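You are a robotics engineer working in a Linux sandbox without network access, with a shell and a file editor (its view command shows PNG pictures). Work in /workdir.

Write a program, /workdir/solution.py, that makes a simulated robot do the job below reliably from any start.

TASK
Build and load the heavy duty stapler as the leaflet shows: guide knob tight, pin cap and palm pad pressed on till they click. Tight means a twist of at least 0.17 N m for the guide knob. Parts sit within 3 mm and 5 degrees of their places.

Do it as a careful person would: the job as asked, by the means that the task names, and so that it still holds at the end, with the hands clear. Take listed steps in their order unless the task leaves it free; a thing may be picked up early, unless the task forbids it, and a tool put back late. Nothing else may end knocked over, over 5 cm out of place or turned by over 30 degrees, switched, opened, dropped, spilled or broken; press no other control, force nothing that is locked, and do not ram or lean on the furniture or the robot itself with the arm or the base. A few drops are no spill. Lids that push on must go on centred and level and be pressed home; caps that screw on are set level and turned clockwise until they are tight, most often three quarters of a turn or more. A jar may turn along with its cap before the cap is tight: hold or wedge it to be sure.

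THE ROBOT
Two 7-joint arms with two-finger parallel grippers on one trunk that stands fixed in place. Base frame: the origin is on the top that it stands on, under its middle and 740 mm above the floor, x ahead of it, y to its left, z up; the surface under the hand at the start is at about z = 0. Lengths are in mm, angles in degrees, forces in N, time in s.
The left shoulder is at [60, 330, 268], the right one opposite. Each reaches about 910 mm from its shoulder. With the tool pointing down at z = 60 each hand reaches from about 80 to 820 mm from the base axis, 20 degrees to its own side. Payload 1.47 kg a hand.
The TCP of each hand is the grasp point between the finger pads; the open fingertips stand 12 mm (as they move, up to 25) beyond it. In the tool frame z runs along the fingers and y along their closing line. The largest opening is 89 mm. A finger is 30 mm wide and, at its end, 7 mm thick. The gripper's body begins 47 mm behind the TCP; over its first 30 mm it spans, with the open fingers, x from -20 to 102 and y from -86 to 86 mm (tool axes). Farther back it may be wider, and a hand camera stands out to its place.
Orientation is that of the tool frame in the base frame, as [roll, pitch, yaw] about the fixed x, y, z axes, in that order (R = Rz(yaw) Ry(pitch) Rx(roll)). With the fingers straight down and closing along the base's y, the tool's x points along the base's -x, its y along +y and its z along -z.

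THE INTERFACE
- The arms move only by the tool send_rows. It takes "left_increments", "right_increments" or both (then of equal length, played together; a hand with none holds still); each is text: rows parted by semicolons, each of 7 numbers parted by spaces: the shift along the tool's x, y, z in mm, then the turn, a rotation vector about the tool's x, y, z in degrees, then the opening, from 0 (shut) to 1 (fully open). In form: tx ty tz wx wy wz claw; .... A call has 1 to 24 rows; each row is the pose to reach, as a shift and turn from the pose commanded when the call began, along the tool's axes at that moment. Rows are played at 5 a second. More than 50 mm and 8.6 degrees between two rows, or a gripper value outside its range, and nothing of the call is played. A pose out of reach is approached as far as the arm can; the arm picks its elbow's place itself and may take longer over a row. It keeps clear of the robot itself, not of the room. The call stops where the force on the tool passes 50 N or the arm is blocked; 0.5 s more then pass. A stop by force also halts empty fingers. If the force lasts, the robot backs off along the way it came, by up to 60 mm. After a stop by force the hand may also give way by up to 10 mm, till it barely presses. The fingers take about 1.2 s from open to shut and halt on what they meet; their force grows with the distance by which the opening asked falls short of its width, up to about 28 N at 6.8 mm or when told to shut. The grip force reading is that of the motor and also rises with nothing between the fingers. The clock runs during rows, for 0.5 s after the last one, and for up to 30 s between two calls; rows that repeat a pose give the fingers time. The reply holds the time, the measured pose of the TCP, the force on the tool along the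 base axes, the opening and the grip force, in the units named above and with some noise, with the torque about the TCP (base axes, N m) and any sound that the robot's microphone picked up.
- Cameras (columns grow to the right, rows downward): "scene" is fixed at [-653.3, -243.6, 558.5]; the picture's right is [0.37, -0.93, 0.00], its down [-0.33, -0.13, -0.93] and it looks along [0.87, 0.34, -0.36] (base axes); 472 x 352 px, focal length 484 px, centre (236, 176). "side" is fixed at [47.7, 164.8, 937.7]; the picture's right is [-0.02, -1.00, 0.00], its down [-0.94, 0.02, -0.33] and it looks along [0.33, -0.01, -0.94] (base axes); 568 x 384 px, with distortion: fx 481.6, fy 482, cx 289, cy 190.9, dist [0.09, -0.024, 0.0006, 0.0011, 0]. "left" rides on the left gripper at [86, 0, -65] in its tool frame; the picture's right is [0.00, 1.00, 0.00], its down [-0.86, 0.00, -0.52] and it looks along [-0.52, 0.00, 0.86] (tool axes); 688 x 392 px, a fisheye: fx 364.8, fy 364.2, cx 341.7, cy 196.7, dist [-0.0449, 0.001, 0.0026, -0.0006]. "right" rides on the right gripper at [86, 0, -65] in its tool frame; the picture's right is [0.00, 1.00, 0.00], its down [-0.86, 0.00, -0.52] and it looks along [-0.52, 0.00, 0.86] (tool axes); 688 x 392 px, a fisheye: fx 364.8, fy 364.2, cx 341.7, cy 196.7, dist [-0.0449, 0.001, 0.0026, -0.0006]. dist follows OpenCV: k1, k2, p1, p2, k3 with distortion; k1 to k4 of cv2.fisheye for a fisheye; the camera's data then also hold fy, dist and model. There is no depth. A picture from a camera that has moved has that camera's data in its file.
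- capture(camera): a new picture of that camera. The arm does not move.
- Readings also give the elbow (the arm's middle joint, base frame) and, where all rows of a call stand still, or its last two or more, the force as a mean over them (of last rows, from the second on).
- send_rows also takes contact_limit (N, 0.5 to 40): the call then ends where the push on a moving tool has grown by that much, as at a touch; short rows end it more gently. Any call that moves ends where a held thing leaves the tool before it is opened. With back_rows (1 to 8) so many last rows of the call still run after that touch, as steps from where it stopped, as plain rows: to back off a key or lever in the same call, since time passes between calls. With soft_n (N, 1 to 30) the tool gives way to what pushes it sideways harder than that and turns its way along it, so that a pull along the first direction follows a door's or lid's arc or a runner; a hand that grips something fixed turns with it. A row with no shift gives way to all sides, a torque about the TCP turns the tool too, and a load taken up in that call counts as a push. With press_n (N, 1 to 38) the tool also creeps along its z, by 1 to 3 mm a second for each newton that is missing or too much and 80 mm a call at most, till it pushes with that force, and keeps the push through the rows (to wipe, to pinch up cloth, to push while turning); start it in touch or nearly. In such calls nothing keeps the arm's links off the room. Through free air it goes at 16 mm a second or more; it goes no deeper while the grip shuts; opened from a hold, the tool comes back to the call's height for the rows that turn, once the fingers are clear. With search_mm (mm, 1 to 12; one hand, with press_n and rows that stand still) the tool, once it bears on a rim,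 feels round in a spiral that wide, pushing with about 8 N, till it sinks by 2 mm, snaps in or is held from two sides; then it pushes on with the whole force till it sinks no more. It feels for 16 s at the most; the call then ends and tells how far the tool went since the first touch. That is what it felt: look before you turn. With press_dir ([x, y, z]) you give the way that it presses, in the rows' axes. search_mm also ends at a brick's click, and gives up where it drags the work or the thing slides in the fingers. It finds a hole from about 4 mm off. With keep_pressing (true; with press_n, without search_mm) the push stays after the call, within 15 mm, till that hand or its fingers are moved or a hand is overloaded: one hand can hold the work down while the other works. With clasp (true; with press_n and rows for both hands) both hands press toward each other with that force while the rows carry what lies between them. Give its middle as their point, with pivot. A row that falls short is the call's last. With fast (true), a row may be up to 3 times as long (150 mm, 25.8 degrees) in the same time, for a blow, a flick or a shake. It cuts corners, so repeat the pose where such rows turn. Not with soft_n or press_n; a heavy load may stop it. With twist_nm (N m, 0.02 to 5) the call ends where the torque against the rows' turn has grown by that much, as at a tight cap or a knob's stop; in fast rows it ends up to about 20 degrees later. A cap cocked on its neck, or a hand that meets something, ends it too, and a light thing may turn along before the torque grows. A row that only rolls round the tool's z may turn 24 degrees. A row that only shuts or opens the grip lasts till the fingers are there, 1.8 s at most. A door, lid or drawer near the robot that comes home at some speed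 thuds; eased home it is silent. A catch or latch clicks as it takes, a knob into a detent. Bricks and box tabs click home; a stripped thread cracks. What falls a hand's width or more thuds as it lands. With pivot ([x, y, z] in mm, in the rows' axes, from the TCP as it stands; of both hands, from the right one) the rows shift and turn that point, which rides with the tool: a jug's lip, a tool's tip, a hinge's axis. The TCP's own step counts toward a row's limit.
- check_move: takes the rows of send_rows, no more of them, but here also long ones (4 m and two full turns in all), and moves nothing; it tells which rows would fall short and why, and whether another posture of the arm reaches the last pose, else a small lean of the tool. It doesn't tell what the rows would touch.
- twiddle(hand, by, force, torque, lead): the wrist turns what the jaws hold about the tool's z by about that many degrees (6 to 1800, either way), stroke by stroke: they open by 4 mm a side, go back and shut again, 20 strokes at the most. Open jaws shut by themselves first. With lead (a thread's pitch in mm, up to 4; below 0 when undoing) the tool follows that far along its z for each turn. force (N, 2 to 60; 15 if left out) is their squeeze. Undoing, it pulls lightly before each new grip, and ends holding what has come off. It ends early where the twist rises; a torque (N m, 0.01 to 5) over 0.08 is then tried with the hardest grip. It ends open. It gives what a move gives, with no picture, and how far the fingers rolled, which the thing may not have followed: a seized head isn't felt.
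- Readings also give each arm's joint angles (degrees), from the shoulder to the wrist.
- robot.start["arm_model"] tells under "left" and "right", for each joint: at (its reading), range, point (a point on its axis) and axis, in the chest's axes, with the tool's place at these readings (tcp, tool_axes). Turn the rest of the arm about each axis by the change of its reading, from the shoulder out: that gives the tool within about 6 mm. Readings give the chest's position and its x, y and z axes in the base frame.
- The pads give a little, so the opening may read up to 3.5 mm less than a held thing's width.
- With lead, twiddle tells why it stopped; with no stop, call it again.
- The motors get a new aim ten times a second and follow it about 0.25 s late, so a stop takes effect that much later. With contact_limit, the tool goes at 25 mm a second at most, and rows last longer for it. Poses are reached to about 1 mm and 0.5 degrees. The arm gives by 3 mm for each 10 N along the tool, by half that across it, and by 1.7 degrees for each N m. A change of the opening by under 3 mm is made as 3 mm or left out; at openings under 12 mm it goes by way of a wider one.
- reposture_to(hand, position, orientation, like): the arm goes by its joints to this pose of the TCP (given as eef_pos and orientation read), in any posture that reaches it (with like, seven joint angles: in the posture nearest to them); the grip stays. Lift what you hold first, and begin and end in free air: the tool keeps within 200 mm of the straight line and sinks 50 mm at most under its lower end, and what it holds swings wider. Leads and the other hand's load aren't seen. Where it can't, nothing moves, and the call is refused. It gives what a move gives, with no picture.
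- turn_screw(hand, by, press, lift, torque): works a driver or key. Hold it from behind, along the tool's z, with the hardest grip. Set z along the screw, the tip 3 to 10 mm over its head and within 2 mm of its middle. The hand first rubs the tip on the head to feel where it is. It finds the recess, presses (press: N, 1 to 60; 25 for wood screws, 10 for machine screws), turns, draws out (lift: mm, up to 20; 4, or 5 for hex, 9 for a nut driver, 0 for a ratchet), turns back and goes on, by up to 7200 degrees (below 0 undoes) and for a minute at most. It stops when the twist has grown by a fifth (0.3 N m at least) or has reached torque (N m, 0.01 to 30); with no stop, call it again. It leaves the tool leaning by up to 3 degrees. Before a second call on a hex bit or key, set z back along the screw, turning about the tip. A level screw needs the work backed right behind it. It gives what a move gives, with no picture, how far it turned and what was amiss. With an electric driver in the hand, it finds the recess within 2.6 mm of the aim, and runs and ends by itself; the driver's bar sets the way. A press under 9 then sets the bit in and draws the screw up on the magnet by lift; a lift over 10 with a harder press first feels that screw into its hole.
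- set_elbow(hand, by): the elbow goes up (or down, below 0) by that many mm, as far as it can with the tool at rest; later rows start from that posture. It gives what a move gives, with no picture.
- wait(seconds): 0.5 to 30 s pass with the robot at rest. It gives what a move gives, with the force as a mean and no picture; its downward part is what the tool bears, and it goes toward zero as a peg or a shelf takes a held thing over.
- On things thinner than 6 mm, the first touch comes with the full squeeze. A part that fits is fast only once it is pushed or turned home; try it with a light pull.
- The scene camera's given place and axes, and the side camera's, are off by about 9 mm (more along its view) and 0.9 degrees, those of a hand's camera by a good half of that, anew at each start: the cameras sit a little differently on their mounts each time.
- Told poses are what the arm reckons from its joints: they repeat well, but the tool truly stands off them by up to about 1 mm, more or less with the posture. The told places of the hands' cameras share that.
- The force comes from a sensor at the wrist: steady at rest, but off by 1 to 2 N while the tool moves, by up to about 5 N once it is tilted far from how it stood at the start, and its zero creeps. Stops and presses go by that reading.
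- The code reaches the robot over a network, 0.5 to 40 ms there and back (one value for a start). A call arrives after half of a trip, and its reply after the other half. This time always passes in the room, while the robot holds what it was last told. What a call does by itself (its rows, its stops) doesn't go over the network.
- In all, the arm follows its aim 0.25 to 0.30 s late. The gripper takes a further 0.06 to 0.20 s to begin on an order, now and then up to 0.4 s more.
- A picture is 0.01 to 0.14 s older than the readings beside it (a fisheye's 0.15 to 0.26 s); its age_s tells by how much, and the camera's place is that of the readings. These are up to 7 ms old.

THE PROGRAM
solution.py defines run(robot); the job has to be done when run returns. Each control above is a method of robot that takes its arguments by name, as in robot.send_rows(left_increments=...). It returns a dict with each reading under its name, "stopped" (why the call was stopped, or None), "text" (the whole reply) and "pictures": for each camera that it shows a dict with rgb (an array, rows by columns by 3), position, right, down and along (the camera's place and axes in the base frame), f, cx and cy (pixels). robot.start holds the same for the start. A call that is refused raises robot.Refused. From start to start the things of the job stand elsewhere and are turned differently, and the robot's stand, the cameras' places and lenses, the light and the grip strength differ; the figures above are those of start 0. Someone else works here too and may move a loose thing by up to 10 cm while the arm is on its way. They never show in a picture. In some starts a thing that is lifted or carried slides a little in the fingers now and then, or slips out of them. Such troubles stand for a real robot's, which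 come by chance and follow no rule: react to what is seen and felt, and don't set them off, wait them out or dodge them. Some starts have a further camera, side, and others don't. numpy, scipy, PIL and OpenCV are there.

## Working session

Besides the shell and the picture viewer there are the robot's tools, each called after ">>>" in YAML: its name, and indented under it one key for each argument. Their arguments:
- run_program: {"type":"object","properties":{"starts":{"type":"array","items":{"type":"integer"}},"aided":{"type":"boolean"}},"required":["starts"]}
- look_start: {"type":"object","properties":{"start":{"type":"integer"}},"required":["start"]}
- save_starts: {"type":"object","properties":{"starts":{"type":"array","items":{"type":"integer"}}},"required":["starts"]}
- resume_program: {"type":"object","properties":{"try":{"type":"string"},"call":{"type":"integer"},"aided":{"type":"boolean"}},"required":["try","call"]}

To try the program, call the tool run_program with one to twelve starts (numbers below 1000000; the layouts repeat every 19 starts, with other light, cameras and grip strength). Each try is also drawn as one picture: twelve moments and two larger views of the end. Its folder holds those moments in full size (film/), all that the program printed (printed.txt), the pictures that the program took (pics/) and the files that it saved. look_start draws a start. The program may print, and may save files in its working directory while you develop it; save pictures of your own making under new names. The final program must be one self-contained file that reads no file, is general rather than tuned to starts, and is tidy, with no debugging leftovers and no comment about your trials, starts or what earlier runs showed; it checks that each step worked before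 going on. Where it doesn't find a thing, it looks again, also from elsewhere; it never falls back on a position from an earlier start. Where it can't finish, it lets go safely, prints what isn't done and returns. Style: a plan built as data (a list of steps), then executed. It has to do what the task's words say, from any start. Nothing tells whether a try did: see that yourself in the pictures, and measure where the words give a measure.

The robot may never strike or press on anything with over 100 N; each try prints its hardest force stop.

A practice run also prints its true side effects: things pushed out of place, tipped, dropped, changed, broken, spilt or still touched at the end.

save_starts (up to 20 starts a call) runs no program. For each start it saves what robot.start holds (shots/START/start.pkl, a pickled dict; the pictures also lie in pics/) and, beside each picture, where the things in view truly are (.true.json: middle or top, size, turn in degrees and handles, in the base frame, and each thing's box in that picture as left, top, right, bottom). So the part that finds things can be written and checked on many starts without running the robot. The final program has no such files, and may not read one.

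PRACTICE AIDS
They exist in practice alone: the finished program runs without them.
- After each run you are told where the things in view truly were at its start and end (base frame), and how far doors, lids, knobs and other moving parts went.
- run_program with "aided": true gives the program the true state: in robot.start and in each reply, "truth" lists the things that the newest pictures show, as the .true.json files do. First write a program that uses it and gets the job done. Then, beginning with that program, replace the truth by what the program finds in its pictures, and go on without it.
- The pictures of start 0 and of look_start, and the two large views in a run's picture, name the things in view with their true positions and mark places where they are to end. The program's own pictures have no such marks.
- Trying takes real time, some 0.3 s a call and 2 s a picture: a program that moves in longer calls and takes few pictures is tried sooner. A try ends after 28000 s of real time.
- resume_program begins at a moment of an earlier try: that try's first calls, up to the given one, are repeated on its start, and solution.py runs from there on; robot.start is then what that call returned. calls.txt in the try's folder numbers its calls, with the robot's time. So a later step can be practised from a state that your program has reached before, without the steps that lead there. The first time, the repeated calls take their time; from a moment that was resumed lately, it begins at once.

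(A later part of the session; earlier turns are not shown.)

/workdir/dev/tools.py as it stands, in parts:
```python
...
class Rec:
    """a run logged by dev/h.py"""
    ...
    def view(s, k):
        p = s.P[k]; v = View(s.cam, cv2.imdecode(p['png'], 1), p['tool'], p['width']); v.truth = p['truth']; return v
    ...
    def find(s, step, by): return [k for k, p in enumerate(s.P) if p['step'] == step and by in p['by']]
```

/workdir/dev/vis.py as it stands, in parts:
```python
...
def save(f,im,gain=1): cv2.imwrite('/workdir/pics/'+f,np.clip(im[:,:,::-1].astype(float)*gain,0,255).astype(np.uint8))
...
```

```bash
cd /workdir; cat dev/h.py dev/go.sh dev/build.sh dev/ed.py dev/log.sh dev/c.sh; cat dev/lay.txt | head -30
```

```text
# ======== dev harness
import pickle, time, traceback, os, builtins
np.set_printoptions(suppress=True, precision=1, linewidth=200)
cv2.setNumThreads(1)
import ctypes
    for fn in ('scipy_openblas_set_num_threads64_', 'scipy_openblas_set_num_threads', 'openblas_set_num_threads', 'openblas_set_num_threads64_'):
        if hasattr(ctypes.CDLL(lib), fn): getattr(ctypes.CDLL(lib), fn)(1)
RESUME = None  #R
STOP = None
TN = {'stapler base':'base','staple magazine':'magazine','sprung pusher':'pusher','stapler lever':'lever','copper staple strip':'strip','stapler leaflet':'leaflet','small parts board':'small board','long parts board':'long board'}
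class Proxy:
    def __init__(s, r): s.r, s.n, s.start, s.Refused, s.truth, s.t, s.pic = r, 0, dict(r.start), r.Refused, [], 0, 0
    def __getattr__(s, k):
        def f(**a):
            r = getattr(s.r, k)(**a); s.n += 1; s.t = r.get('time_s', s.t)
            if k == 'capture': s.truth = r.get('truth') or []
            else:
                g = lambda h: '%s f%s t%s w%.1f' % (apply(TO_BENCH, r[h+'_eef_pos']), apply(TO_BENCH, r.get(h+'_mean force', r[h+'_ft_force'])), (apply(TO_BENCH, r[h+'_torque'])*100).round(), r[h+'_gripper_width'])
                o = {x: y for x, y in a.items() if 'increments' not in x and x not in ('position', 'orientation', 'like')}
                CL.write('%d t%.0f %s %s %s j%s %s %s %s\n' % (s.n, s.t, k[:6], o or '', g('left'), np.round(r['left_joint angles']).astype(int), 'R ' + g('right') if 'right_increments' in a else '', str(r['stopped'] or '')[:60], r.get('heard', ''))); CL.flush()
                if 'heard' in r: L('heard', r['heard'])
            return r
        return f
def L(*a): builtins.print('#%d t%.0f p%d' % (PX.n, PX.t, len(PICS)), *a, file=LG, flush=True)
def print(*a): builtins.print('#%d' % PX.n, *a); L('PRINT', *a)
def terr(name, P):
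    ts = [t for t in PX.truth if TN.get(t['name'], t['name']) in name]
    if not ts: return ''
    t = min(ts, key=lambda t: norm(apply(TO_BENCH, t['centre']) - P[:3, 3])); d = P[:3, 3] - apply(TO_BENCH, t['centre']) + (42*Z if name == 'base' else 0)
    return 'err%s tilt %.0f/%d' % (d, angle(P[:3, 2], Z), t['tilt'])
def after(cls, name, f):
    g = getattr(cls, name)
    def w(s, *a, **k):
        r = g(s, *a, **k); f(s, r, *a); return r
    setattr(cls, name, w); return w
def ori(T): return 'f%d l%d' % (heading(T[:3, 0]) % 360, round(angle(T[:3, 2], -Z)*np.sign(T[2, 0] + 1e-3)))
def run(robot):
    global PX, LG, CL, PICS
    PX = Proxy(robot); LG = open('log.txt', 'w'); CL = open('mycalls.txt', 'w'); PICS = []; t0 = time.time(); first = 0
    if RESUME:
        st = pickle.load(open('/workdir/runs/%s/state_%d.pkl' % RESUME, 'rb')); PX.start = st['start'] | PX.start; PX.start['pictures'] = st['start']['pictures']; PX.n = st['n']; first = RESUME[1]
    job = Job(PX, PLAN); sc = job.scene; cur = ['']
    after(Scene, 'picture', lambda s, v: PICS.append(dict(png=cv2.imencode('.png', v.rgb)[1], tool=v.tool, width=s.hand.width, truth=PX.truth, step=cur[0], by=[f.name for f in traceback.extract_stack()][-8:-2], places=dict(s.places), mount=s.camera.mount, grasp=job.grasp and job.grasp.tool)))
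    def ex(s, r, name, views):
        step = [x for x in PLAN if x.name == name][0]; agreement(step.shape, r[1], s.search(name, views).views); H = s.places.get(step.on, np.eye(4)) @ step.home
        L('examine', name, '%.2f' % r[0], (agreement.last*100).round(), r[1][:3, 3], terr(name, r[1]), 'HOME %s %.1f' % ((r[1]-H)[:3, 3] @ s.places['base'][:3, :3], step.shape.apart(r[1], H)[1]) if norm((r[1]-H)[:3, 3]) < 25 else '')
    after(Scene, 'examine', ex)
    after(Scene, 'move_base', lambda s, r, P: L('base %.2f %.2f %.2f yaw %.2f' % (*P[:3, 3], heading(P[:, 0])), terr('base', P)))
    after(Scene, 'survey', lambda s, r: L('survey missing', [n for n in s.shapes if n not in s.places], 'cpu %.0f' % time.process_time()))
    after(Planner, 'best', lambda s, g, *a: L('grasp', g and 'c%d w%d/%d %s>%s' % (g.cost, g.width, g.opening, ori(s.place @ g.tool), ori(g.goal @ g.tool))))
    after(Job, 'advance', lambda s, r, step, goal, way, *a: L('advance off', r, 'at', (s.held()-goal)[:3, 3] @ sc.places['base'][:3, :3]))
    after(Job, 'look_at_load', lambda s, r, step: L('load slid %.1f' % r, terr(step.name, s.held()), 'w%.1f' % s.hand.width))
    if 'hook' in globals(): hook(job)
    try:
        if RESUME: sc.places, sc.fitted, sc.surveys, sc.camera.mount, sc.camera.table = st['scene']
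        else: job.stand_back()
        for k, step in list(enumerate(PLAN))[first:STOP]:
            pickle.dump(dict(start=PX.start, n=PX.n, scene=(sc.places, sc.fitted, sc.surveys, sc.camera.mount, sc.camera.table)), open('state_%d.pkl' % k, 'wb'))
            cur[0] = step.name; L('STEP', k, step.name)
            if not job.fit_part(step, 3): print('FAILED', step.name); break
        else: print('ALL DONE')
    except Exception: print(traceback.format_exc()[-900:])
    pickle.dump(dict(pics=PICS, start=PX.start, table=sc.camera.table, mount=sc.camera.mount), open('log.pkl', 'wb'))
    print('t%.0f pics %d real %.0f cpu %.0f' % (PX.t, len(PICS), time.time()-t0, time.process_time()))
#!/bin/bash
# go.sh [RUN_S STEP [STOP]]
cd /workdir; bash dev/build.sh dev/h.py
if [ -n "$2" ]; then sed -i "s/^RESUME = None  #R/RESUME = ('${1/_/_start}', $2)/" solution.py; grep "STEP $2 " runs/${1/_/_start}/log.txt; fi
if [ -n "$3" ]; then sed -i "s/^STOP = None/STOP = $3/" solution.py; fi
python3 -c "import solution"
#!/bin/bash
# usage: build.sh [dev file appended]
cd /workdir; cat src/*.py > sol.py; cat sol.py "$@" > solution.py; python3 -c "import ast;ast.parse(open('solution.py').read())"
def sub(p,*pairs):
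    import glob; p=glob.glob('/workdir/src/%s*'%p)[0] if '/' not in p else p
    s=open(p).read()
    for x in pairs:
        if len(x)==2:
            a,b=x; assert s.count(a)==1,(p,a,s.count(a)); s=s.replace(a,b)
        else:
            a,e,b=x; assert s.count(a)==1,(p,a,s.count(a)); i=s.index(a); j=s.index(e,i) if e else len(s); s=s[:i]+b+s[j:]
    open(p,'w').write(s)
#!/bin/bash
# log.sh RUN [FROM TO]
awk -v a=${2:-0} -v b=${3:-99999} '{n=substr($1,2)+0} n>=a && n<=b' /workdir/runs/${1/_/_start}/log.txt | sed "s/ t[0-9]* p/ p/; s/\[ */[/g; s/\. / /g; s/\.\]/]/g; s/  */ /g; s/ tilt 0\/0//; s/-0\([] ]\)/0\1/g; s/examine/ex/; s/advance off/adv/;s/\[0 0 0\] at/at/" | cut -c1-150
#!/bin/bash
# c.sh NNN_S FROM TO : compact calls
/workdir/dev/calls.sh $1 $2 $3 400 | sed 's/ t[0-9]* send_r//; s/ t[0-9]* / /; s/stopped in row/S/; s/j\[[^]]*\] //; s/(left hand).*//; s/-0\([] ]\)/0\1/g; s/ \]/]/g; s/\.\]/]/g' | cut -c1-${4:-130}
== start 0 [410.1, 482.5, 340.6] [-180.0, 0.0, -180.0] [390.4, 35.3, 353.6] [180.0, 0.0, -180.0] [0.0, 0.1, 267.9] {'scene': (352, 472, 3), 'right': (392, 688, 3), 'left': (392, 688, 3), 'side': (384, 568, 3)}
  anvil                [396.0, 464.0, 5.0] [36.0, 26.0, 10.0] -57.0 0 [0.0, 10.0] | rel [-279. -184.] 74.0 
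  copper staple strip  [505.0, 416.0, 16.0] [13.0, 45.0, 20.0] -33.0 15 [0.0, 31.0] | rel [-314.  -70.] 98.0 
  copper staple strip  [516.0, 354.0, 18.0] [13.0, 45.0, 20.0] -135.0 0 [8.0, 28.0] | rel [-274.  -21.] -4.0 
  guide knob           [453.0, 162.0, 20.0] [25.0, 25.0, 24.0] 78.0 0 [8.0, 32.0] | rel [-88.  57.] -151.0 
  hinge pin            [383.0, 333.0, 24.0] [18.0, 18.0, 71.0] -45.0 90 [14.0, 34.0] | rel [-171. -108.] 86.0 
  long parts board     [223.0, 32.0, 13.0] [130.0, 280.0, 26.0] -135.0 0 [0.0, 26.0] | rel [161. -31.] -4.0 
  palm pad             [432.0, 296.0, 16.0] [38.0, 38.0, 16.0] 84.0 0 [8.0, 24.0] | rel [-176.  -47.] -145.0 
  paper guide          [557.0, 270.0, 23.0] [80.0, 28.0, 24.0] -135.0 0 [11.0, 35.0] | rel [-238.   65.] -4.0 
  pin cap              [424.0, 222.0, 16.0] [20.0, 20.0, 16.0] -135.0 0 [8.0, 24.0] | rel [-114.   -4.] -4.0 
  return spring        [537.0, 162.0, 9.0] [19.0, 19.0, 36.0] -134.0 90 [-4.0, 21.0] | rel [-143.  121.] -3.0 
  small parts board    [460.0, 297.0, 13.0] [210.0, 230.0, 25.0] -135.0 0 [0.0, 25.0] | rel [-195.  -26.] -4.0 
  sprung pusher        [506.0, 280.0, 19.0] [13.0, 72.0, 21.0] 144.0 0 [8.0, 29.0] | rel [-212.   20.] -85.0 
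  staple magazine      [243.0, 51.0, 30.0] [22.0, 270.0, 32.0] -135.0 0 [14.0, 46.0] | rel [133. -28.] -4.0 
  stapler base         [352.0, 133.0, 42.0] [72.0, 280.0, 84.0] -131.0 0 [0.0, 84.0] | rel [0. 0.] 0.0 
  stapler leaflet      [550.0, -52.0, 133.0] [420.0, 193.0, 265.0] -134.0 0 [0.0, 265.0] | rel [ 10. 271.] -3.0 
  stapler lever        [196.0, 9.0, 48.0] [33.0, 276.0, 63.0] -135.0 0 [17.0, 80.0] | rel [196. -36.] -4.0 
== start 1 [441.1, 478.2, 328.5] [-179.9, 0.0, -180.0] [458.3, 64.6, 250.5] [180.0, 0.0, 180.0] [0.1, -0.1, 267.9] {'scene': (352, 472, 3), 'right': (392, 688, 3), 'left': (392, 688, 3), 'side': (384, 568, 3)}
  anvil                [511.0, 464.0, 5.0] [36.0, 26.0, 10.0] -98.0 0 [0.0, 10.0] | rel [-359. -130.] 40.0 
  copper staple strip  [480.0, 391.0, 18.0] [13.0, 45.0, 20.0] -65.0 0 [8.0, 28.0] | rel [-287.  -96.] 73.0 
  copper staple strip  [562.0, 368.0, 6.0] [13.0, 45.0, 20.0] -147.0 90 [0.0, 13.0] | rel [-333.  -25.] -9.0 
  guide knob           [495.0, 341.0, 20.0] [25.0, 25.0, 24.0] 111.0 0 [8.0, 32.0] | rel [-265.  -49.] -111.0 
  hinge pin            [383.0, 333.0, 24.0] [18.0, 18.0, 71.0] -45.0 90 [14.0, 34.0] | rel [-176. -118.] 93.0 
  long parts board     [223.0, 32.0, 13.0] [130.0, 280.0, 26.0] -135.0 0 [0.0, 26.0] | rel [144.  -2.] 3.0 
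  palm pad             [386.0, 263.0, 16.0] [38.0, 38.0, 16.0] -135.0 0 [8.0, 24.0] | rel [-132.  -64.] 3.0 
  paper guide          [590.0, 289.0, 20.0] [80.0, 28.0, 24.0] -10.0 15 [0.0, 41.0] | rel [-301.   53.] 128.0 
  pin cap              [448.0, 239.0, 16.0] [20.0, 20.0, 16.0] -108.0 0 [8.0, 24.0] | rel [-162.   -5.] 30.0 
  return spring        [537.0, 239.0, 26.0] [19.0, 19.0, 36.0] -167.0 0 [8.0, 44.0] | rel [-228.   55.] -29.0 
  small parts board    [460.0, 297.0, 13.0] [210.0, 230.0, 25.0] -135.0 0 [0.0, 25.0] | rel [-210.  -40.] 3.0 
  sprung pusher        [457.0, 176.0, 18.0] [13.0, 72.0, 21.0] 165.0 2 [7.0, 30.0] | rel [-126.   48.] -57.0 
```

```bash
cd /workdir && cat dev/tools.py dev/e1.py dev/p2.sh dev/stat.py; ls runs | tail -30; df -h /workdir | tail -1
```

```text
import sys; sys.path.insert(0,'/workdir'); sys.path.insert(0,'/workdir/dev')
import pickle,glob,time,re
import sol
from sol import *
from vis import save,montage,pack,load
np.set_printoptions(suppress=True,precision=2,linewidth=170)
def calviews(run):
    """views with bundle-adjusted poses"""
    C=pickle.load(open(f'/workdir/dev/cal_{run}_left.pkl','rb'))
    log=[l for l in pickle.load(open(glob.glob(f'/workdir/runs/{run}*/log.pkl')[0],'rb')) if l.get('cam','left')=='left']
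    V=[]
    for c,l in zip(C,log):
        tool=pose(l['left_eef_pos'],Rotation.from_euler('xyz',l['left_orientation'],degrees=True).as_matrix())
        V.append(View(Camera(c,tool),c['rgb'],tool,l['left_gripper_width']))
    return V
def overlay(v,items,size=240,half=None,gam=.8,centre=None):
    sh,P=items[0][:2]; px=v.project(apply(P,sh.corners)); c=(px.min(0)+px.max(0))/2 if centre is None else np.array(centre); h=half or (px.max(0)-px.min(0)).max()*.6+6
    s=size/2/h; im=cv2.warpAffine(v.rgb,np.array([[s,0,size/2-s*c[0]],[0,s,size/2-s*c[1]]]),(size,size),flags=cv2.INTER_CUBIC)
    im=(255*(im/255)**gam).astype(np.uint8)
    for k,(sh,P) in enumerate(items):
        p=sh.outline(apply(inv(P),v.eye))[0]
        for u in ((v.project(apply(P,p))-c)*s+size/2).round().astype(int):
            if 0<=u.min() and u.max()<size-1: im[u[1]:u[1]+1+(size>300),u[0]:u[0]+1+(size>300)]=[(0,255,0),(255,0,255),(0,255,255)][min(k,2)]
    return im
def parfit(make,p0,cases,spreads=(3,2,1.5,1.2,1.2,1.2),leeway=(5,5,5,10,10,10),prior=2.):
    """cases: list of [pose,views,blockers]; fits shape parameters (dict) and the poses"""
    from scipy.spatial import cKDTree
    names=list(p0); p=np.array([p0[n] for n in names],float); n=len(p); ps=p.copy(); P0=[c[0] for c in cases]
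    for sp in spreads:
        S=make(**dict(zip(names,p))); D=[make(**dict(zip(names,p+.02*e))) for e in np.eye(n)]
        N=n+6*len(cases); pr=np.r_[np.full(n,prior),np.tile(3/np.square(leeway),len(cases))]; A=np.diag(pr)
        b=pr*np.r_[ps-p,np.concatenate([step_between(c[0],q) for c,q in zip(cases,P0)])]; res=[]
        for k,(P,V,Bl) in enumerate(cases):
            for v in V:
                Q=v.tool@P if Bl=='tool' else P
                m=v.match_edges(S,Q,sp)
                if not m: continue
                J=np.zeros((len(m.points),N)); J[:,n+6*k:n+6*k+6]=m.jacobian(Q[:3,3])@np.kron(np.eye(2),v.tool[:3,:3] if Bl=='tool' else np.eye(3))
                for i,d in enumerate(D):
                    q=apply(Q,d.outline(apply(inv(Q),v.eye))[0]); ds,j=cKDTree(q).query(m.points)
                    J[:,i]=dot(q[j]-m.points,m.rates)/.02*(ds<.06)
                W=J.T*m.weights(sp); A+=W@J; b+=W@m.offsets; res+=list(m.offsets[m.strengths>.3])
        x=np.linalg.solve(A,b); p+=x[:n]
        for k,c in enumerate(cases): c[0]=nudged(c[0],x[n+6*k:n+6*k+6])
    sd=np.sqrt(np.diag(inv(A)))[:n]
    print(' '.join('%s=%.2f(%.2f)'%t for t in zip(names,p,sd)),'med|r| %.2f'%np.median(np.abs(res)))
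    return make(**dict(zip(names,p)))
def desc(P): return '%s yaw %.2f tilt %.2f'%(P[:3,3].round(2),heading(P[:3,0]),angle(P[:3,2],Z))
SH={'stapler base':'BASE','anvil':'ANVIL','paper guide':'GUIDE','guide knob':'KNOB','return spring':'SPRING','staple magazine':'MAGAZINE','copper staple strip':'STRIP','sprung pusher':'PUSHER','stapler lever':'LEVER','hinge pin':'PIN','pin cap':'CAP','palm pad':'PAD','stapler leaflet':'LEAFLET','small parts board':'SMALL_BOARD','long parts board':'LONG_BOARD'}
def tshape(t): return getattr(sol,SH[t['name']])
def tpose(t):
    P=TO_BENCH@pose(t['centre'])@turn(t['yaw']*Z)
    if SH[t['name']] in('BASE','LEAFLET','SMALL_BOARD','LONG_BOARD'): P[2,3]=0
    if t['name']=='hinge pin': P=P@turn(90*X)
    return P
def loadrun(d):
    L=[l for l in pickle.load(open(f'/workdir/runs/{d}/log.pkl','rb')) if l['hand']=='left']
    for l in L:
        if not l.get('bench'): l['tool']=TO_BENCH@l['tool']
    cam=Camera(L[0]['pic'],L[0]['tool']); V=[View(cam,l['pic']['rgb'],l['tool'],l['width']) for l in L]
    tr={}
    for l,v in zip(L,V):
        v.tag=l['tag']; v.truth=l['truth']
        if l['tag']=='survey':
            for t in l['truth']: tr[(t['name'],tuple(t['centre']))]=t
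    return cam,V,list(tr.values())
def wire(v,bodies,size=344,half=172,centre=(344,196)):
    c=np.array(centre,float); s=size/2/half
    im=cv2.warpAffine(v.rgb,np.array([[s,0,size/2-s*c[0]],[0,s,size/2-s*c[1]]]),(size,size),flags=cv2.INTER_CUBIC); im=(255*(im/255)**.8).astype(np.uint8)
    for sh,P in bodies:
        for so in sh.solids:
            for u in ((v.project(apply(P,np.array([r[:3] for r in so.edge_samples(2)])))-c)*s+size/2).round().astype(int):
                if 0<=u.min() and u.max()<size: im[u[1],u[0]]=(0,255,0)
    return im
def loadsv(s):
    cam,V,tr=loadrun(f'007_start{s}'); cam.mount,cam.table,W=pickle.load(open(f'/tmp/sv{s}.pkl','rb'))
    return cam,V,tr,[(getattr(sol,n),P) for n,P in W]
def ortho(v,F,axis,val,ur,vr,s=6,gam=.75):
    u=np.arange(ur[0],ur[1],1/s); w=np.arange(vr[0],vr[1],1/s)[::-1]
    U,V=np.meshgrid(u,w); W=U*0+val
    P=np.stack({'z':(U,V,W),'x':(W,U,V),'y':(U,W,V)}[axis],-1)
    im=np.mean([cv2.remap(c.rgb,c.project(apply(F,P)).astype(np.float32),None,cv2.INTER_CUBIC) for c in (v if isinstance(v,list) else [v])],0)
    im=(255*(im/255)**gam).astype(np.uint8)
    for a in range(int(np.ceil(ur[0]/5))*5,int(ur[1]),5):
        for b in range(int(np.ceil(vr[0]/5))*5,int(vr[1]),5):
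            cv2.circle(im,(int(np.argmin(abs(u-a))),int(np.argmin(abs(w-b)))),int(a%10==0 and b%10==0),(0,255,0),-1)
    for a in range(int(np.ceil(ur[0]/10))*10,int(ur[1]),10): cv2.putText(im,str(a),(int(np.argmin(abs(u-a)))-10,11),0,.38,(255,0,0),1)
    for b in range(int(np.ceil(vr[0]/10))*10,int(vr[1]),10): cv2.putText(im,str(b),(0,int(np.argmin(abs(w-b)))+4),0,.38,(255,0,0),1)
    return im
TN = {'stapler base':'base','staple magazine':'magazine','sprung pusher':'pusher','stapler lever':'lever','copper staple strip':'strip','stapler leaflet':'leaflet','small parts board':'small board','long parts board':'long board'}
SHAPES = FIXTURES | {s.name: s.shape for s in PLAN}; STEP = {s.name: s for s in PLAN}
class Rec:
    """a run logged by dev/h.py"""
    def __init__(s, d):
        s.L = pickle.load(open(glob.glob(f'/workdir/runs/{d.replace("_","_start") if "start" not in d else d}/log.pkl')[0], 'rb')); s.P = s.L['pics']; st = s.L['start']
        s.hand = Hand(None, 'left', dict(st)); s.sc = Scene(s.hand, {x.name: x.shape for x in PLAN}); s.cam = s.sc.camera; s.told = s.cam.mount
        s.cam.mount, s.cam.table = s.L['mount'], s.L['table']
    def view(s, k):
        p = s.P[k]; v = View(s.cam, cv2.imdecode(p['png'], 1), p['tool'], p['width']); v.truth = p['truth']; return v
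    def views(s, ks): return [s.view(k) for k in ks]
    def at(s, k): s.sc.places = dict(s.P[k]['places']); return s.sc
    def terr(s, k, name, P):
        ts = [t for j in np.atleast_1d(k) for t in s.P[j]['truth'] if TN.get(t['name'], t['name']) in name]
        if not ts: return None
        t = min(ts, key=lambda t: norm(apply(TO_BENCH, t['centre']) - P[:3, 3])); return P[:3, 3] - apply(TO_BENCH, t['centre']) * (1, 1, name not in FIXTURES)
    def find(s, step, by): return [k for k, p in enumerate(s.P) if p['step'] == step and by in p['by']]
# offline examine of all close-view groups: e1.py NAME-REGEX RUNS...
from tools import *
np.set_printoptions(precision=0)
def groups(r):
    k=0
    while k<len(r.P):
        p=r.P[k]
        if 'close_views' in p['by'] and 'calibrate' not in p['by'] and ('locate' in p['by'] or 'check' in p['by']) and k+2<len(r.P):
            n=1
            while k+n<len(r.P) and r.P[k+n]['by']==p['by'] and all(np.array_equal(r.P[k+n]['places'].get(x),p['places'][x]) for x in p['places']): n+=1
            yield list(range(k,k+n)),'check' in p['by']; k+=n
        else: k+=1
if __name__=='__main__':
  for d in sys.argv[2:]:
    r=Rec(d); o=[]
    for ks,chk in groups(r):
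        n=r.P[ks[0]]['step']
        if not re.search(sys.argv[1],n) or n not in r.P[ks[0]]['places']: continue
        sc=r.at(ks[0]); m,P=sc.examine(n,r.views(ks)); e=r.terr(ks[-1:],n,P); t=[t for t in r.P[ks[-1]]['truth'] if TN.get(t['name'],t['name']) in n]
        fl=n=='magazine' and angle(P[:3,1],tpose(t[0])[:3,1])>90
        o.append('%s%s %.2f%s%s'%(n.split()[-1][:3],'*'*chk,m,' ERR%s'%(e is not None and round(norm(e))) if e is None or norm(e)>2.2 else '',' FLIP'*int(fl)))
    print(d,', '.join(o),flush=True)
#!/bin/bash
# p2.sh "script args" RUNNO : runs the script on all starts of that run, 2 at a time
export OMP_NUM_THREADS=1 OPENBLAS_NUM_THREADS=1; cd /workdir/dev; c="$1"; shift
for r in "$@"; do ls -d ../runs/${r}_*; done | sed 's#.*/##; s/start//' | xargs -P2 -n1 python3 $c 2>&1
import re,glob,sys,collections,numpy as np
D=collections.defaultdict(list)
for f in [f for a in sys.argv[1:] for f in glob.glob(f'/workdir/runs/{a}*/log.txt')]:
    for l in open(f):
        m=re.search(r'examine (.*?) (-?\d\.\d\d) .*err\[(.*?)\]',l)
        if m:
            e=np.linalg.norm([float(x) for x in m[3].split()]); D[m[1].split()[-1],'home' if 'HOME' in l else 'loose'].append((float(m[2]),e))
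for k,v in sorted(D.items()):
    ok=sorted(m for m,e in v if e<2.6); print(*k,len(ok),ok[:3],ok[len(ok)//2:][:1],'BAD',[(m,round(e)) for m,e in v if e>=2.6])
009_start5
010_start5
011_start5
012_start5
013_start5
014_start5
015_start5
016_start5
017_start5
018_start5
019_start5
020_start5
021_start5
022_start5
023_start5
024_start5
025_start5
026_start16
026_start5
027_start16
027_start5
028_start5
029_start0
029_start1
029_start10
029_start16
029_start2
029_start3
029_start4
029_start7
/dev/vda        252G  3.3G   78G   5% /
```

```bash
cd /workdir && for s in 0 3 7; do echo == $s; dev/log.sh 029_$s | awk '/STEP 4 /{p=1} p' | head -24; done
```

```text
== 0
#595 p74 STEP 4 magazine
#613 p77 ex magazine 1.03 [57 86 0] [-207.7 136.5 29.5] err[0.2 0.7 -0.5] 
#613 p77 grasp c11 w22/36 f90 l-10>f93 l-10
#625 p79 load slid 0.7 err[-0.4 0.6 0.4] w22.0
#627 p79 adv at [0 0.7 0 ]
#628 p79 adv at [0.6 0.1 0.2]
#649 p82 base -343.10 155.84 -0.18 yaw 3.96 err[-0.2 1 -0.2]
#649 p82 ex magazine 0.60 [47 39 5] [-342 155.1 62.5] err[0.9 0.2 -1.5] HOME [1 -0.8 -1.4] 179.7
#649 p82 PRINT magazine: it is not seen in its place
#666 p85 ex magazine 0.61 [47 40 5] [-342.2 154.6 62.7] err[0.7 -0.2 -1.3] HOME [0.8 -1.3 -1.1] 179.7
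#666 p85 grasp None
#666 p85 grasp c2 w22/36 f94 l0>f135 l0
#698 p89 ex magazine 0.85 [42 87 4] [-751.9 172.6 14.6] err[8.3 -7.7 0.6] tilt 0/2 
#698 p89 grasp None
#698 p89 grasp c0 w22/36 f135 l0>f135 l0
#729 p93 ex magazine 1.03 [63 90 1] [-769 188.8 13.9] err[-0.4 0 -0.1] tilt 2/2 
#729 p93 grasp c2 w22/36 f135 l-2>f93 l0
#743 p95 load slid 0.7 err[-0.5 0.6 0.1] tilt 1/1 w22.0
#745 p95 adv at [-0.3 -0.3 0 ]
#746 p95 adv at [-0.3 -0.4 1.1]
#767 p98 base -343.24 155.73 0.24 yaw 3.95 err[-0.3 0.9 0.2]
#767 p98 ex magazine 0.60 [50 30 9] [-344.3 168.8 63.6] err[-0.7 13.2 -0.4] HOME [-0.2 13.1 -0.6] 0.2
#767 p98 PRINT magazine: it is not seen in its place
#781 p101 ex magazine 0.60 [51 30 9] [-344.2 169.9 62.8] err[-0.5 14.4 -1.2] HOME [0.1 14.2 -1.4] 0.2
== 3
#453 p50 STEP 4 magazine
#468 p53 ex magazine 1.01 [57 86 0] [-208 136.9 29.4] err[-0.1 1.1 -0.6] 
#468 p53 grasp c12 w22/36 f89 l-10>f88 l-10
#481 p55 load slid 0.8 err[-0.8 0.9 0.1] w22.0
#483 p55 adv at [0.3 0 -0.2]
#486 p56 load slid 0.4 err[-1 0.8 0.2] tilt 1/1 w22.0
#545 p56 PRINT magazine: it catches 4 mm short
#569 p59 ex magazine 0.50 [27 63 4] [-193.2 134.4 13.2] err[14 -3.5 -16.8] 
#569 p59 grasp None
#569 p59 grasp None
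#569 p59 PRINT magazine: there is no room to take it
#584 p62 ex magazine 1.01 [56 90 0] [-207.3 138.8 29.9] err[-0.1 0.9 -0.1] 
#584 p62 grasp c17 w22/36 f89 l-10>f88 l-10
#597 p64 load slid 0.9 err[-0.9 0 0.5] tilt 0/1 w22.0
#599 p64 adv at [-0.3 0.2 0.5]
#602 p65 load slid 0.1 err[-0.9 0.4 -0.1] tilt 1/1 w22.0
#661 p65 PRINT magazine: it catches 4 mm short
#669 p65 PRINT FAILED magazine
#669 p65 PRINT t919 pics 65 real 1470 cpu 146
== 7
#581 p75 STEP 4 magazine
#595 p78 ex magazine 0.98 [56 84 1] [-208.1 135.6 30 ] err[-0.2 -0.2 0 ] 
#595 p78 grasp c10 w22/36 f89 l0>f88 l0
#608 p80 load slid 0.6 err[-0.1 -0.2 0.5] w21.9
#610 p80 adv at [0.2 0.6 0 ]
#613 p81 load slid 0.4 err[-0.6 0 1 ] tilt 0/1 w21.9
#616 p81 adv at [-0.4 0.6 1.1]
#635 p84 base -324.03 155.91 0.22 yaw -1.88 err[-0.2 0.3 0.2]
#635 p84 ex magazine 0.66 [47 40 1] [-324.5 136.9 63.8] err[-0.6 -20.1 -0.2] HOME [0.1 -19 -0.5] 179.8
#635 p84 PRINT magazine: it is not seen in its place
#654 p87 ex magazine 0.62 [45 36 1] [-324.5 135.2 63.8] err[-0.6 -21.8 -0.2] HOME [0.2 -20.7 -0.4] 179.8
#654 p87 grasp None
#654 p87 grasp c2 w22/36 f88 l0>f135 l0
#684 p91 ex magazine 0.87 [51 88 3] [-760.2 -19.9 15.5] err[16.2 -15.7 1.5] tilt 2/2 
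#684 p91 grasp c13 w22/36 f315 l2>f88 l0
#699 p93 load slid 0.2 err[0.7 21.8 0.1] tilt 0/1 w21.9
#701 p93 adv at [-0.7 -0.2 0.2]
#702 p93 adv at [-0.1 1.2 1.7]
#721 p96 base -323.98 155.99 0.20 yaw -1.82 err[-0.1 0.4 0.2]
#721 p96 ex magazine 0.75 [56 48 0] [-324.6 134.7 64.3] err[0 -0.3 -0.7] tilt 1/1 HOME [0.1 -21.3 0.1] 179.9
#721 p96 PRINT magazine: it is not seen in its place
#737 p99 ex magazine 0.82 [56 48 0] [-324.7 134.7 64.3] err[-0.1 -0.3 -0.7] tilt 1/1 HOME [0 -21.3 0.1] 179.9
#737 p99 grasp None
#737 p99 grasp c2 w22/36 f88 l1>f135 l0
```

```bash
cd /workdir && for s in 1 2 10; do echo == $s; dev/log.sh 029_$s | awk '/STEP 10 /{p=1} p' | head -20; done; echo; dev/log.sh 029_16 | head -120
```

```text
== 1
#804 p105 STEP 10 pin cap
#818 p108 ex pin cap 1.10 [69 77 0] [-485.9 147.8 16.2] err[-0.1 0.1 0.2] 
#818 p108 grasp c47 w20/34 f86 l40>f165 l-51
#825 p109 PRINT pin cap: it is no longer where it was
#846 p112 ex pin cap 1.09 [69 76 0] [-486.1 147.7 16.9] err[-0.3 -0.1 0.9] 
#846 p112 grasp c47 w20/34 f86 l40>f165 l-51
#853 p113 PRINT pin cap: it is no longer where it was
#874 p116 ex pin cap 1.05 [65 75 0] [-485.8 147.8 16.1] err[-0.1 0 0.1] 
#874 p116 grasp c47 w20/34 f95 l40>f165 l-51
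#881 p117 PRINT pin cap: it is no longer where it was
#883 p117 PRINT FAILED pin cap
#883 p117 PRINT t1275 pics 117 real 1777 cpu 177
== 2
#927 p118 STEP 10 pin cap
#941 p121 ex pin cap 1.10 [65 86 0] [-441.3 149.5 16.8] err[0.7 0.3 0.8] 
#941 p121 grasp c48 w20/34 f81 l40>f172 l-51
#962 p123 load slid 0.4 err[0.8 1.3 0.6] tilt 90/90 w19.8
#964 p123 adv at [-0.3 0.1 -0.5]
#965 p123 adv at [0.9 0.2 0.7]
#984 p123 heard snap
#1006 p126 base -324.56 151.18 0.35 yaw 4.70 err[1.4 0.6 0.3]
#1006 p126 ex pin cap 0.31 [30 1 0] [-365.8 266.7 68.7] err[1.9 0.8 0.7] tilt 90/90 HOME [-0.2 0.5 0.3] 178.7
#1006 p126 PRINT pin cap: it is not seen in its place
#1022 p129 ex pin cap 0.34 [33 4 0] [-366.1 266.4 67.8] err[1.6 0.5 -0.2] tilt 90/90 HOME [-0.5 0.3 -0.6] 0.4
#1050 p136 base -325.00 151.28 0.81 yaw 4.52 err[1 0.7 0.8]
#1050 p136 survey missing ['pin cap'] cpu 215
#1081 p144 base -325.12 151.47 0.96 yaw 4.52 err[0.9 0.9 1 ]
#1081 p144 survey missing ['pin cap'] cpu 223
#1109 p151 base -325.11 151.45 0.33 yaw 4.53 err[0.9 0.8 0.3]
#1109 p151 survey missing ['pin cap'] cpu 228
#1136 p158 base -325.02 151.19 0.52 yaw 4.52 err[1 0.6 0.5]
#1136 p158 survey missing ['pin cap'] cpu 235
#1136 p158 PRINT pin cap: it is not to be seen
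== 10
#1006 p127 STEP 10 pin cap
#1021 p130 ex pin cap 1.09 [65 84 0] [-559.8 143.3 16.6] err[0.2 0.5 0.6] 
#1021 p130 grasp c46 w20/34 f163 l40>f165 l-51
#1028 p131 PRINT pin cap: it is no longer where it was
#1049 p134 ex pin cap -0.44 [1 -94 0] [-559.9 145.5 15.6] err[32.7 -62.3 -0.4] 
#1076 p141 base -329.17 147.48 0.81 yaw -2.65 err[0.3 0.4 0.8]
#1076 p141 survey missing [] cpu 211
#1090 p144 ex pin cap 0.98 [55 83 1] [-592.1 208.1 17 ] err[0.4 0.2 1 ] 
#1090 p144 grasp c47 w20/34 f174 l40>f165 l-51
#1108 p145 PRINT pin cap: it slipped out of the fingers
#1141 p152 base -329.42 147.69 0.31 yaw -2.68 err[0.1 0.6 0.3]
#1141 p152 survey missing [] cpu 217
#1154 p155 ex pin cap 0.83 [46 86 8] [-371.3 244.2 10 ] err[0.6 0.9 0 ] tilt 90/88 
#1154 p155 grasp None
#1154 p155 grasp None
#1154 p155 PRINT pin cap: there is no room to take it
#1156 p155 PRINT FAILED pin cap
#1156 p155 PRINT t1697 pics 155 real 2352 cpu 219

#1 p0 STEP 0 anvil
#29 p7 base -328.25 147.02 0.00 yaw 3.04 err[-0.2 -0.1 0 ]
#67 p16 base -328.27 146.93 -0.00 yaw 3.08 err[-0.2 -0.2 0 ]
#67 p16 survey missing [] cpu 104
#83 p19 ex anvil 0.82 [48 90 19] [-677.5 -29.6 5.3] err[-0.1 0.1 0.3] 
#83 p19 grasp c3 w26/40 f109 l0>f183 l0
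#98 p21 load slid 0.2 err[-0.3 -0.1 0 ] tilt 2/1 w25.9
#100 p21 adv at [-0.5 0.4 0.6]
#119 p24 base -328.10 146.78 -0.43 yaw 3.07 err[0 -0.3 -0.4]
#119 p24 ex anvil 0.55 [56 11 12] [-322.1 23.4 23.1] err[-0.4 0 0.1] HOME [-0.6 0.4 0.5] 0.3
#119 p24 STEP 1 paper guide
#134 p27 ex paper guide 1.00 [67 61 0] [-570.9 207.2 23.4] err[-0.2 0 0.4] 
#134 p27 grasp c3 w80/89 f94 l0>f93 l0
#147 p29 load slid 2.8 err[0.5 -0.2 0 ] tilt 0/1 w79.9
#150 p29 adv at [-0.1 0.4 0.8]
#171 p32 base -328.31 146.88 -0.08 yaw 3.03 err[-0.2 -0.2 -0.1]
#171 p32 ex paper guide 0.95 [65 60 0] [-323.9 69.2 23.2] err[-0.1 -0.1 0.2] HOME [0.3 0.2 0.3] 0.0
#171 p32 STEP 2 guide knob
#180 p35 ex guide knob 0.93 [53 76 0] [-443.8 217.1 21.3] err[-0.4 0 1.3] 
#180 p35 grasp c0 w25/39 f143 l0>f133 l0
#190 p37 load slid 0.3 err[-0.2 0.4 0.6] w24.7
#192 p37 adv at [-0.4 0 0.8]
#393 p40 base -328.09 146.85 -0.22 yaw 3.12 err[0 -0.2 -0.2]
#393 p40 ex guide knob 0.58 [46 21 0] [-323.6 68.8 35.3] err[0.2 -0.5 0.3] HOME [0.2 -0.2 0.6] 0.1
#393 p40 STEP 3 return spring
#405 p43 ex return spring 0.92 [50 80 0] [-534.2 83.8 26.5] err[0.4 0.3 0.5] 
#405 p43 grasp c2 w18/32 f133 l0>f93 l0
#418 p45 load slid 2.0 err[-0.4 -1.9 0 ] tilt 10/1 w18.5
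#423 p46 load slid 0.7 err[-0.1 -1 -0.8] tilt 3/7 w18.0
#443 p46 adv [0.1 -1.4 0 ] at [0.7 -1 -0.4]
#464 p49 base -327.99 146.69 -0.17 yaw 3.13 err[0.1 -0.4 -0.2]
#464 p49 ex return spring 0.47 [45 0 0] [-324.9 95.7 36.6] err[-0.3 0.2 0.6] HOME [0.3 -0.1 0.8] 0.6
#464 p49 STEP 4 magazine
#477 p52 ex magazine 1.08 [63 87 1] [-207.8 135.8 29.4] err[0.1 0 -0.6] 
#477 p52 grasp c11 w22/36 f89 l-10>f93 l-10
#489 p54 load slid 0.8 err[0.1 -0.5 -0.3] w22.1
#491 p54 adv at [0 0 0.4]
#494 p55 load slid 1.2 err[0.1 -0.4 1.2] tilt 0/1 w22.1
#497 p55 adv [0.1 0.2 0 ] at [0.2 -0.3 1.8]
#518 p58 base -328.06 146.78 0.28 yaw 3.16 err[0 -0.3 0.3]
#518 p58 ex magazine 0.61 [58 40 0] [-327.2 146.4 63.4] err[0.2 0 -0.6] HOME [0.8 -0.4 -0.8] 0.1
#518 p58 STEP 5 front strip
#533 p61 ex front strip 0.88 [60 52 0] [-578.8 165.4 18.3] err[-0.4 -0.1 0.3] 
#533 p61 grasp c4 w13/27 f188 l0>f93 l0
#544 p63 load slid 0.1 err[0 -0.7 0.5] tilt 1/0 w12.7
#546 p63 adv at [-0.5 0.9 -0.3]
#547 p63 adv at [-0.2 -0.2 0.6]
#548 p63 adv at [-0.5 0.3 0.9]
#569 p66 base -328.21 146.95 0.25 yaw 3.14 err[-0.1 -0.1 0.3]
#569 p66 ex front strip 0.86 [63 43 0] [-321.4 47.6 66.6] err[-0.4 -0.5 -0.4] tilt 1/0 HOME [0.7 -0.9 -0.2] 0.0
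#569 p66 STEP 6 rear strip
#586 p69 ex rear strip 0.82 [60 40 0] [-524 134.7 17.8] err[-0.1 -0.4 -0.2] 
#586 p69 grasp c5 w13/27 f200 l0>f93 l1
#597 p71 load slid 0.6 err[-0.3 -0.9 0 ] tilt 1/1 w12.7
#599 p71 adv at [-0.3 0.5 -0.2]
#600 p71 adv at [0 -0.3 -0.3]
#601 p71 adv at [-0.2 0.2 0.5]
#622 p74 base -328.30 146.77 0.46 yaw 3.14 err[-0.2 -0.3 0.5]
#622 p74 ex rear strip 0.86 [62 43 0] [-324.8 94 67.1] err[-0.3 0 0.1] tilt 1/0 HOME [-0.2 0.6 0.5] 0.2
#622 p74 STEP 7 pusher
#637 p77 ex pusher 0.99 [56 81 0] [-597.9 65.7 18.8] err[-0.4 0 -0.2] 
#637 p77 grasp c10 w13/27 f13 l0>f93 l1
#651 p79 load slid 0.5 err[0.3 -0.4 0.4] tilt 2/1 w12.7
#653 p79 adv at [-0.7 0.3 -0.6]
#654 p79 adv at [0.3 -0.4 0.8]
#657 p80 load slid 0.1 err[-0.1 -0.2 1.4] tilt 1/2 w12.7
#661 p80 adv [0.2 1 0 ] at [-0.1 -0.6 0.2]
#682 p83 base -328.05 146.89 0.18 yaw 3.11 err[0 -0.2 0.2]
#682 p83 ex pusher 0.87 [52 65 0] [-328.2 151.9 67.6] err[-0.1 -0.9 0.6] HOME [-0.5 -0.1 0.7] 1.2
#682 p83 STEP 8 lever
#697 p86 ex lever 1.09 [69 76 0] [-144.8 132.9 47.9] err[0.2 0.7 -0.1] 
#697 p86 grasp c3 w33/47 f89 l0>f93 l0
#710 p88 load slid 0.3 err[0 0.4 -1 ] w32.9
#712 p88 adv at [0.4 0.5 -0.6]
#730 p91 base -328.19 146.80 0.59 yaw 3.19 err[-0.1 -0.3 0.6]
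#730 p91 ex lever 1.13 [67 87 0] [-327.5 145 88.8] err[-0.1 0 -0.2] HOME [0.5 0.7 -0.8] 0.0
#730 p91 STEP 9 hinge pin
#745 p94 ex hinge pin 0.91 [47 83 0] [-479.8 46.3 24.4] err[-0.4 -0.4 0.4] tilt 90/90 
#745 p94 grasp c5 w18/32 f184 l4>f183 l10
#756 p96 load slid 0.1 err[0.6 -0.4 0.7] tilt 90/90 w18.0
#758 p96 adv at [0.3 0 0.1]
#761 p97 load slid 2.0 err[0.9 0.6 -1 ] tilt 89/90 w17.5
#764 p97 adv [0 0.3 -1.8] at [1.7 0.5 -1.6]
#779 p100 base -328.06 146.70 0.11 yaw 3.15 err[0 -0.4 0.1]
#779 p100 ex hinge pin 0.62 [43 47 0] [-332.4 264.3 68 ] err[0 -0.1 0 ] tilt 90/90 HOME [0.5 -0.3 -0.1] 0.2
#779 p100 STEP 10 pin cap
#792 p103 ex pin cap 1.13 [70 82 0] [-439 157.4 17 ] err[0.1 -0.3 1 ] 
#792 p103 grasp c48 w20/34 f74 l40>f171 l-51
#813 p105 load slid 0.1 err[-1 0.5 0.1] tilt 92/90 w19.9
#815 p105 adv at [0.4 0.4 -0.1]
#816 p105 adv at [0.3 0 0 ]
#836 p105 heard snap
#863 p108 base -327.68 146.49 0.21 yaw 3.27 err[0.4 -0.6 0.2]
#863 p108 ex pin cap 0.36 [36 1 0] [-366.3 263.1 67.8] err[0 0.1 -0.2] tilt 90/90 HOME [-0.4 0.7 -0.4] 0.5
#863 p108 STEP 11 palm pad
#876 p111 ex palm pad 1.19 [75 85 0] [-436.3 101.5 16.5] err[-0.1 0.4 0.5] 
#876 p111 grasp c0 w38/52 f126 l0>f133 l0
#889 p113 load slid 0.0 err[0 -0.2 0.6] tilt 1/0 w37.7
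#893 p114 load slid 0.1 err[-0.2 0.4 0.7] tilt 0/1 w37.7
#896 p114 adv [0.1 0.1 0 ] at [-0.3 0.2 0 ]
#919 p114 heard snap
#947 p117 base -328.29 146.57 0.42 yaw 3.19 err[-0.2 -0.5 0.4]
#947 p117 ex palm pad 1.24 [78 88 0] [-320.9 27.3 121.8] err[0.1 0.4 0.8] HOME [-0.2 0.1 0.8] 0.4
#947 p117 PRINT ALL DONE
#947 p117 PRINT t1331 pics 117 real 2062 cpu 178
```

```bash
cd /workdir/dev && cat > /tmp/a.py <<'E'
from tools import *
ims=[]
for d in ['029_0','029_1','029_2','029_3','029_4','029_7','029_10','029_16']:
    r=Rec(d); k=r.find('return spring','check')[0]; ims.append(cv2.resize(r.view(k).rgb[:, 100:600],None,fx=.7,fy=.7,interpolation=cv2.INTER_AREA))
save('a.png',np.vstack([np.hstack(ims[:4]),np.hstack(ims[4:])]))
E
PYTHONPATH=. python3 /tmp/a.py
```

```text
Traceback (most recent call last):
  File "/tmp/a.py", line 1, in <module>
    from tools import *
  File "/workdir/dev/tools.py", line 3, in <module>
    import sol
  File "/workdir/sol.py", line 12, in <module>
    import cv2
ModuleNotFoundError: No module named 'cv2'
```

View /workdir/pics/a.png

```text
The path /workdir/pics/a.png does not exist. Please provide a valid path.
```

```bash
cd /workdir/dev && echo $PYTHONPATH; cat > py <<'E'
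#!/bin/bash
# py [args] < script : run with tools imported
export OMP_NUM_THREADS=1 OPENBLAS_NUM_THREADS=1; cd /workdir/dev; f=$(mktemp /workdir/dev/tmp_XXXX.py); (echo "from tools import *"; cat) > $f; python3 $f "$@"; rm $f
E
chmod +x py; ./py < /tmp/a.py
```

```text
(no output)
```

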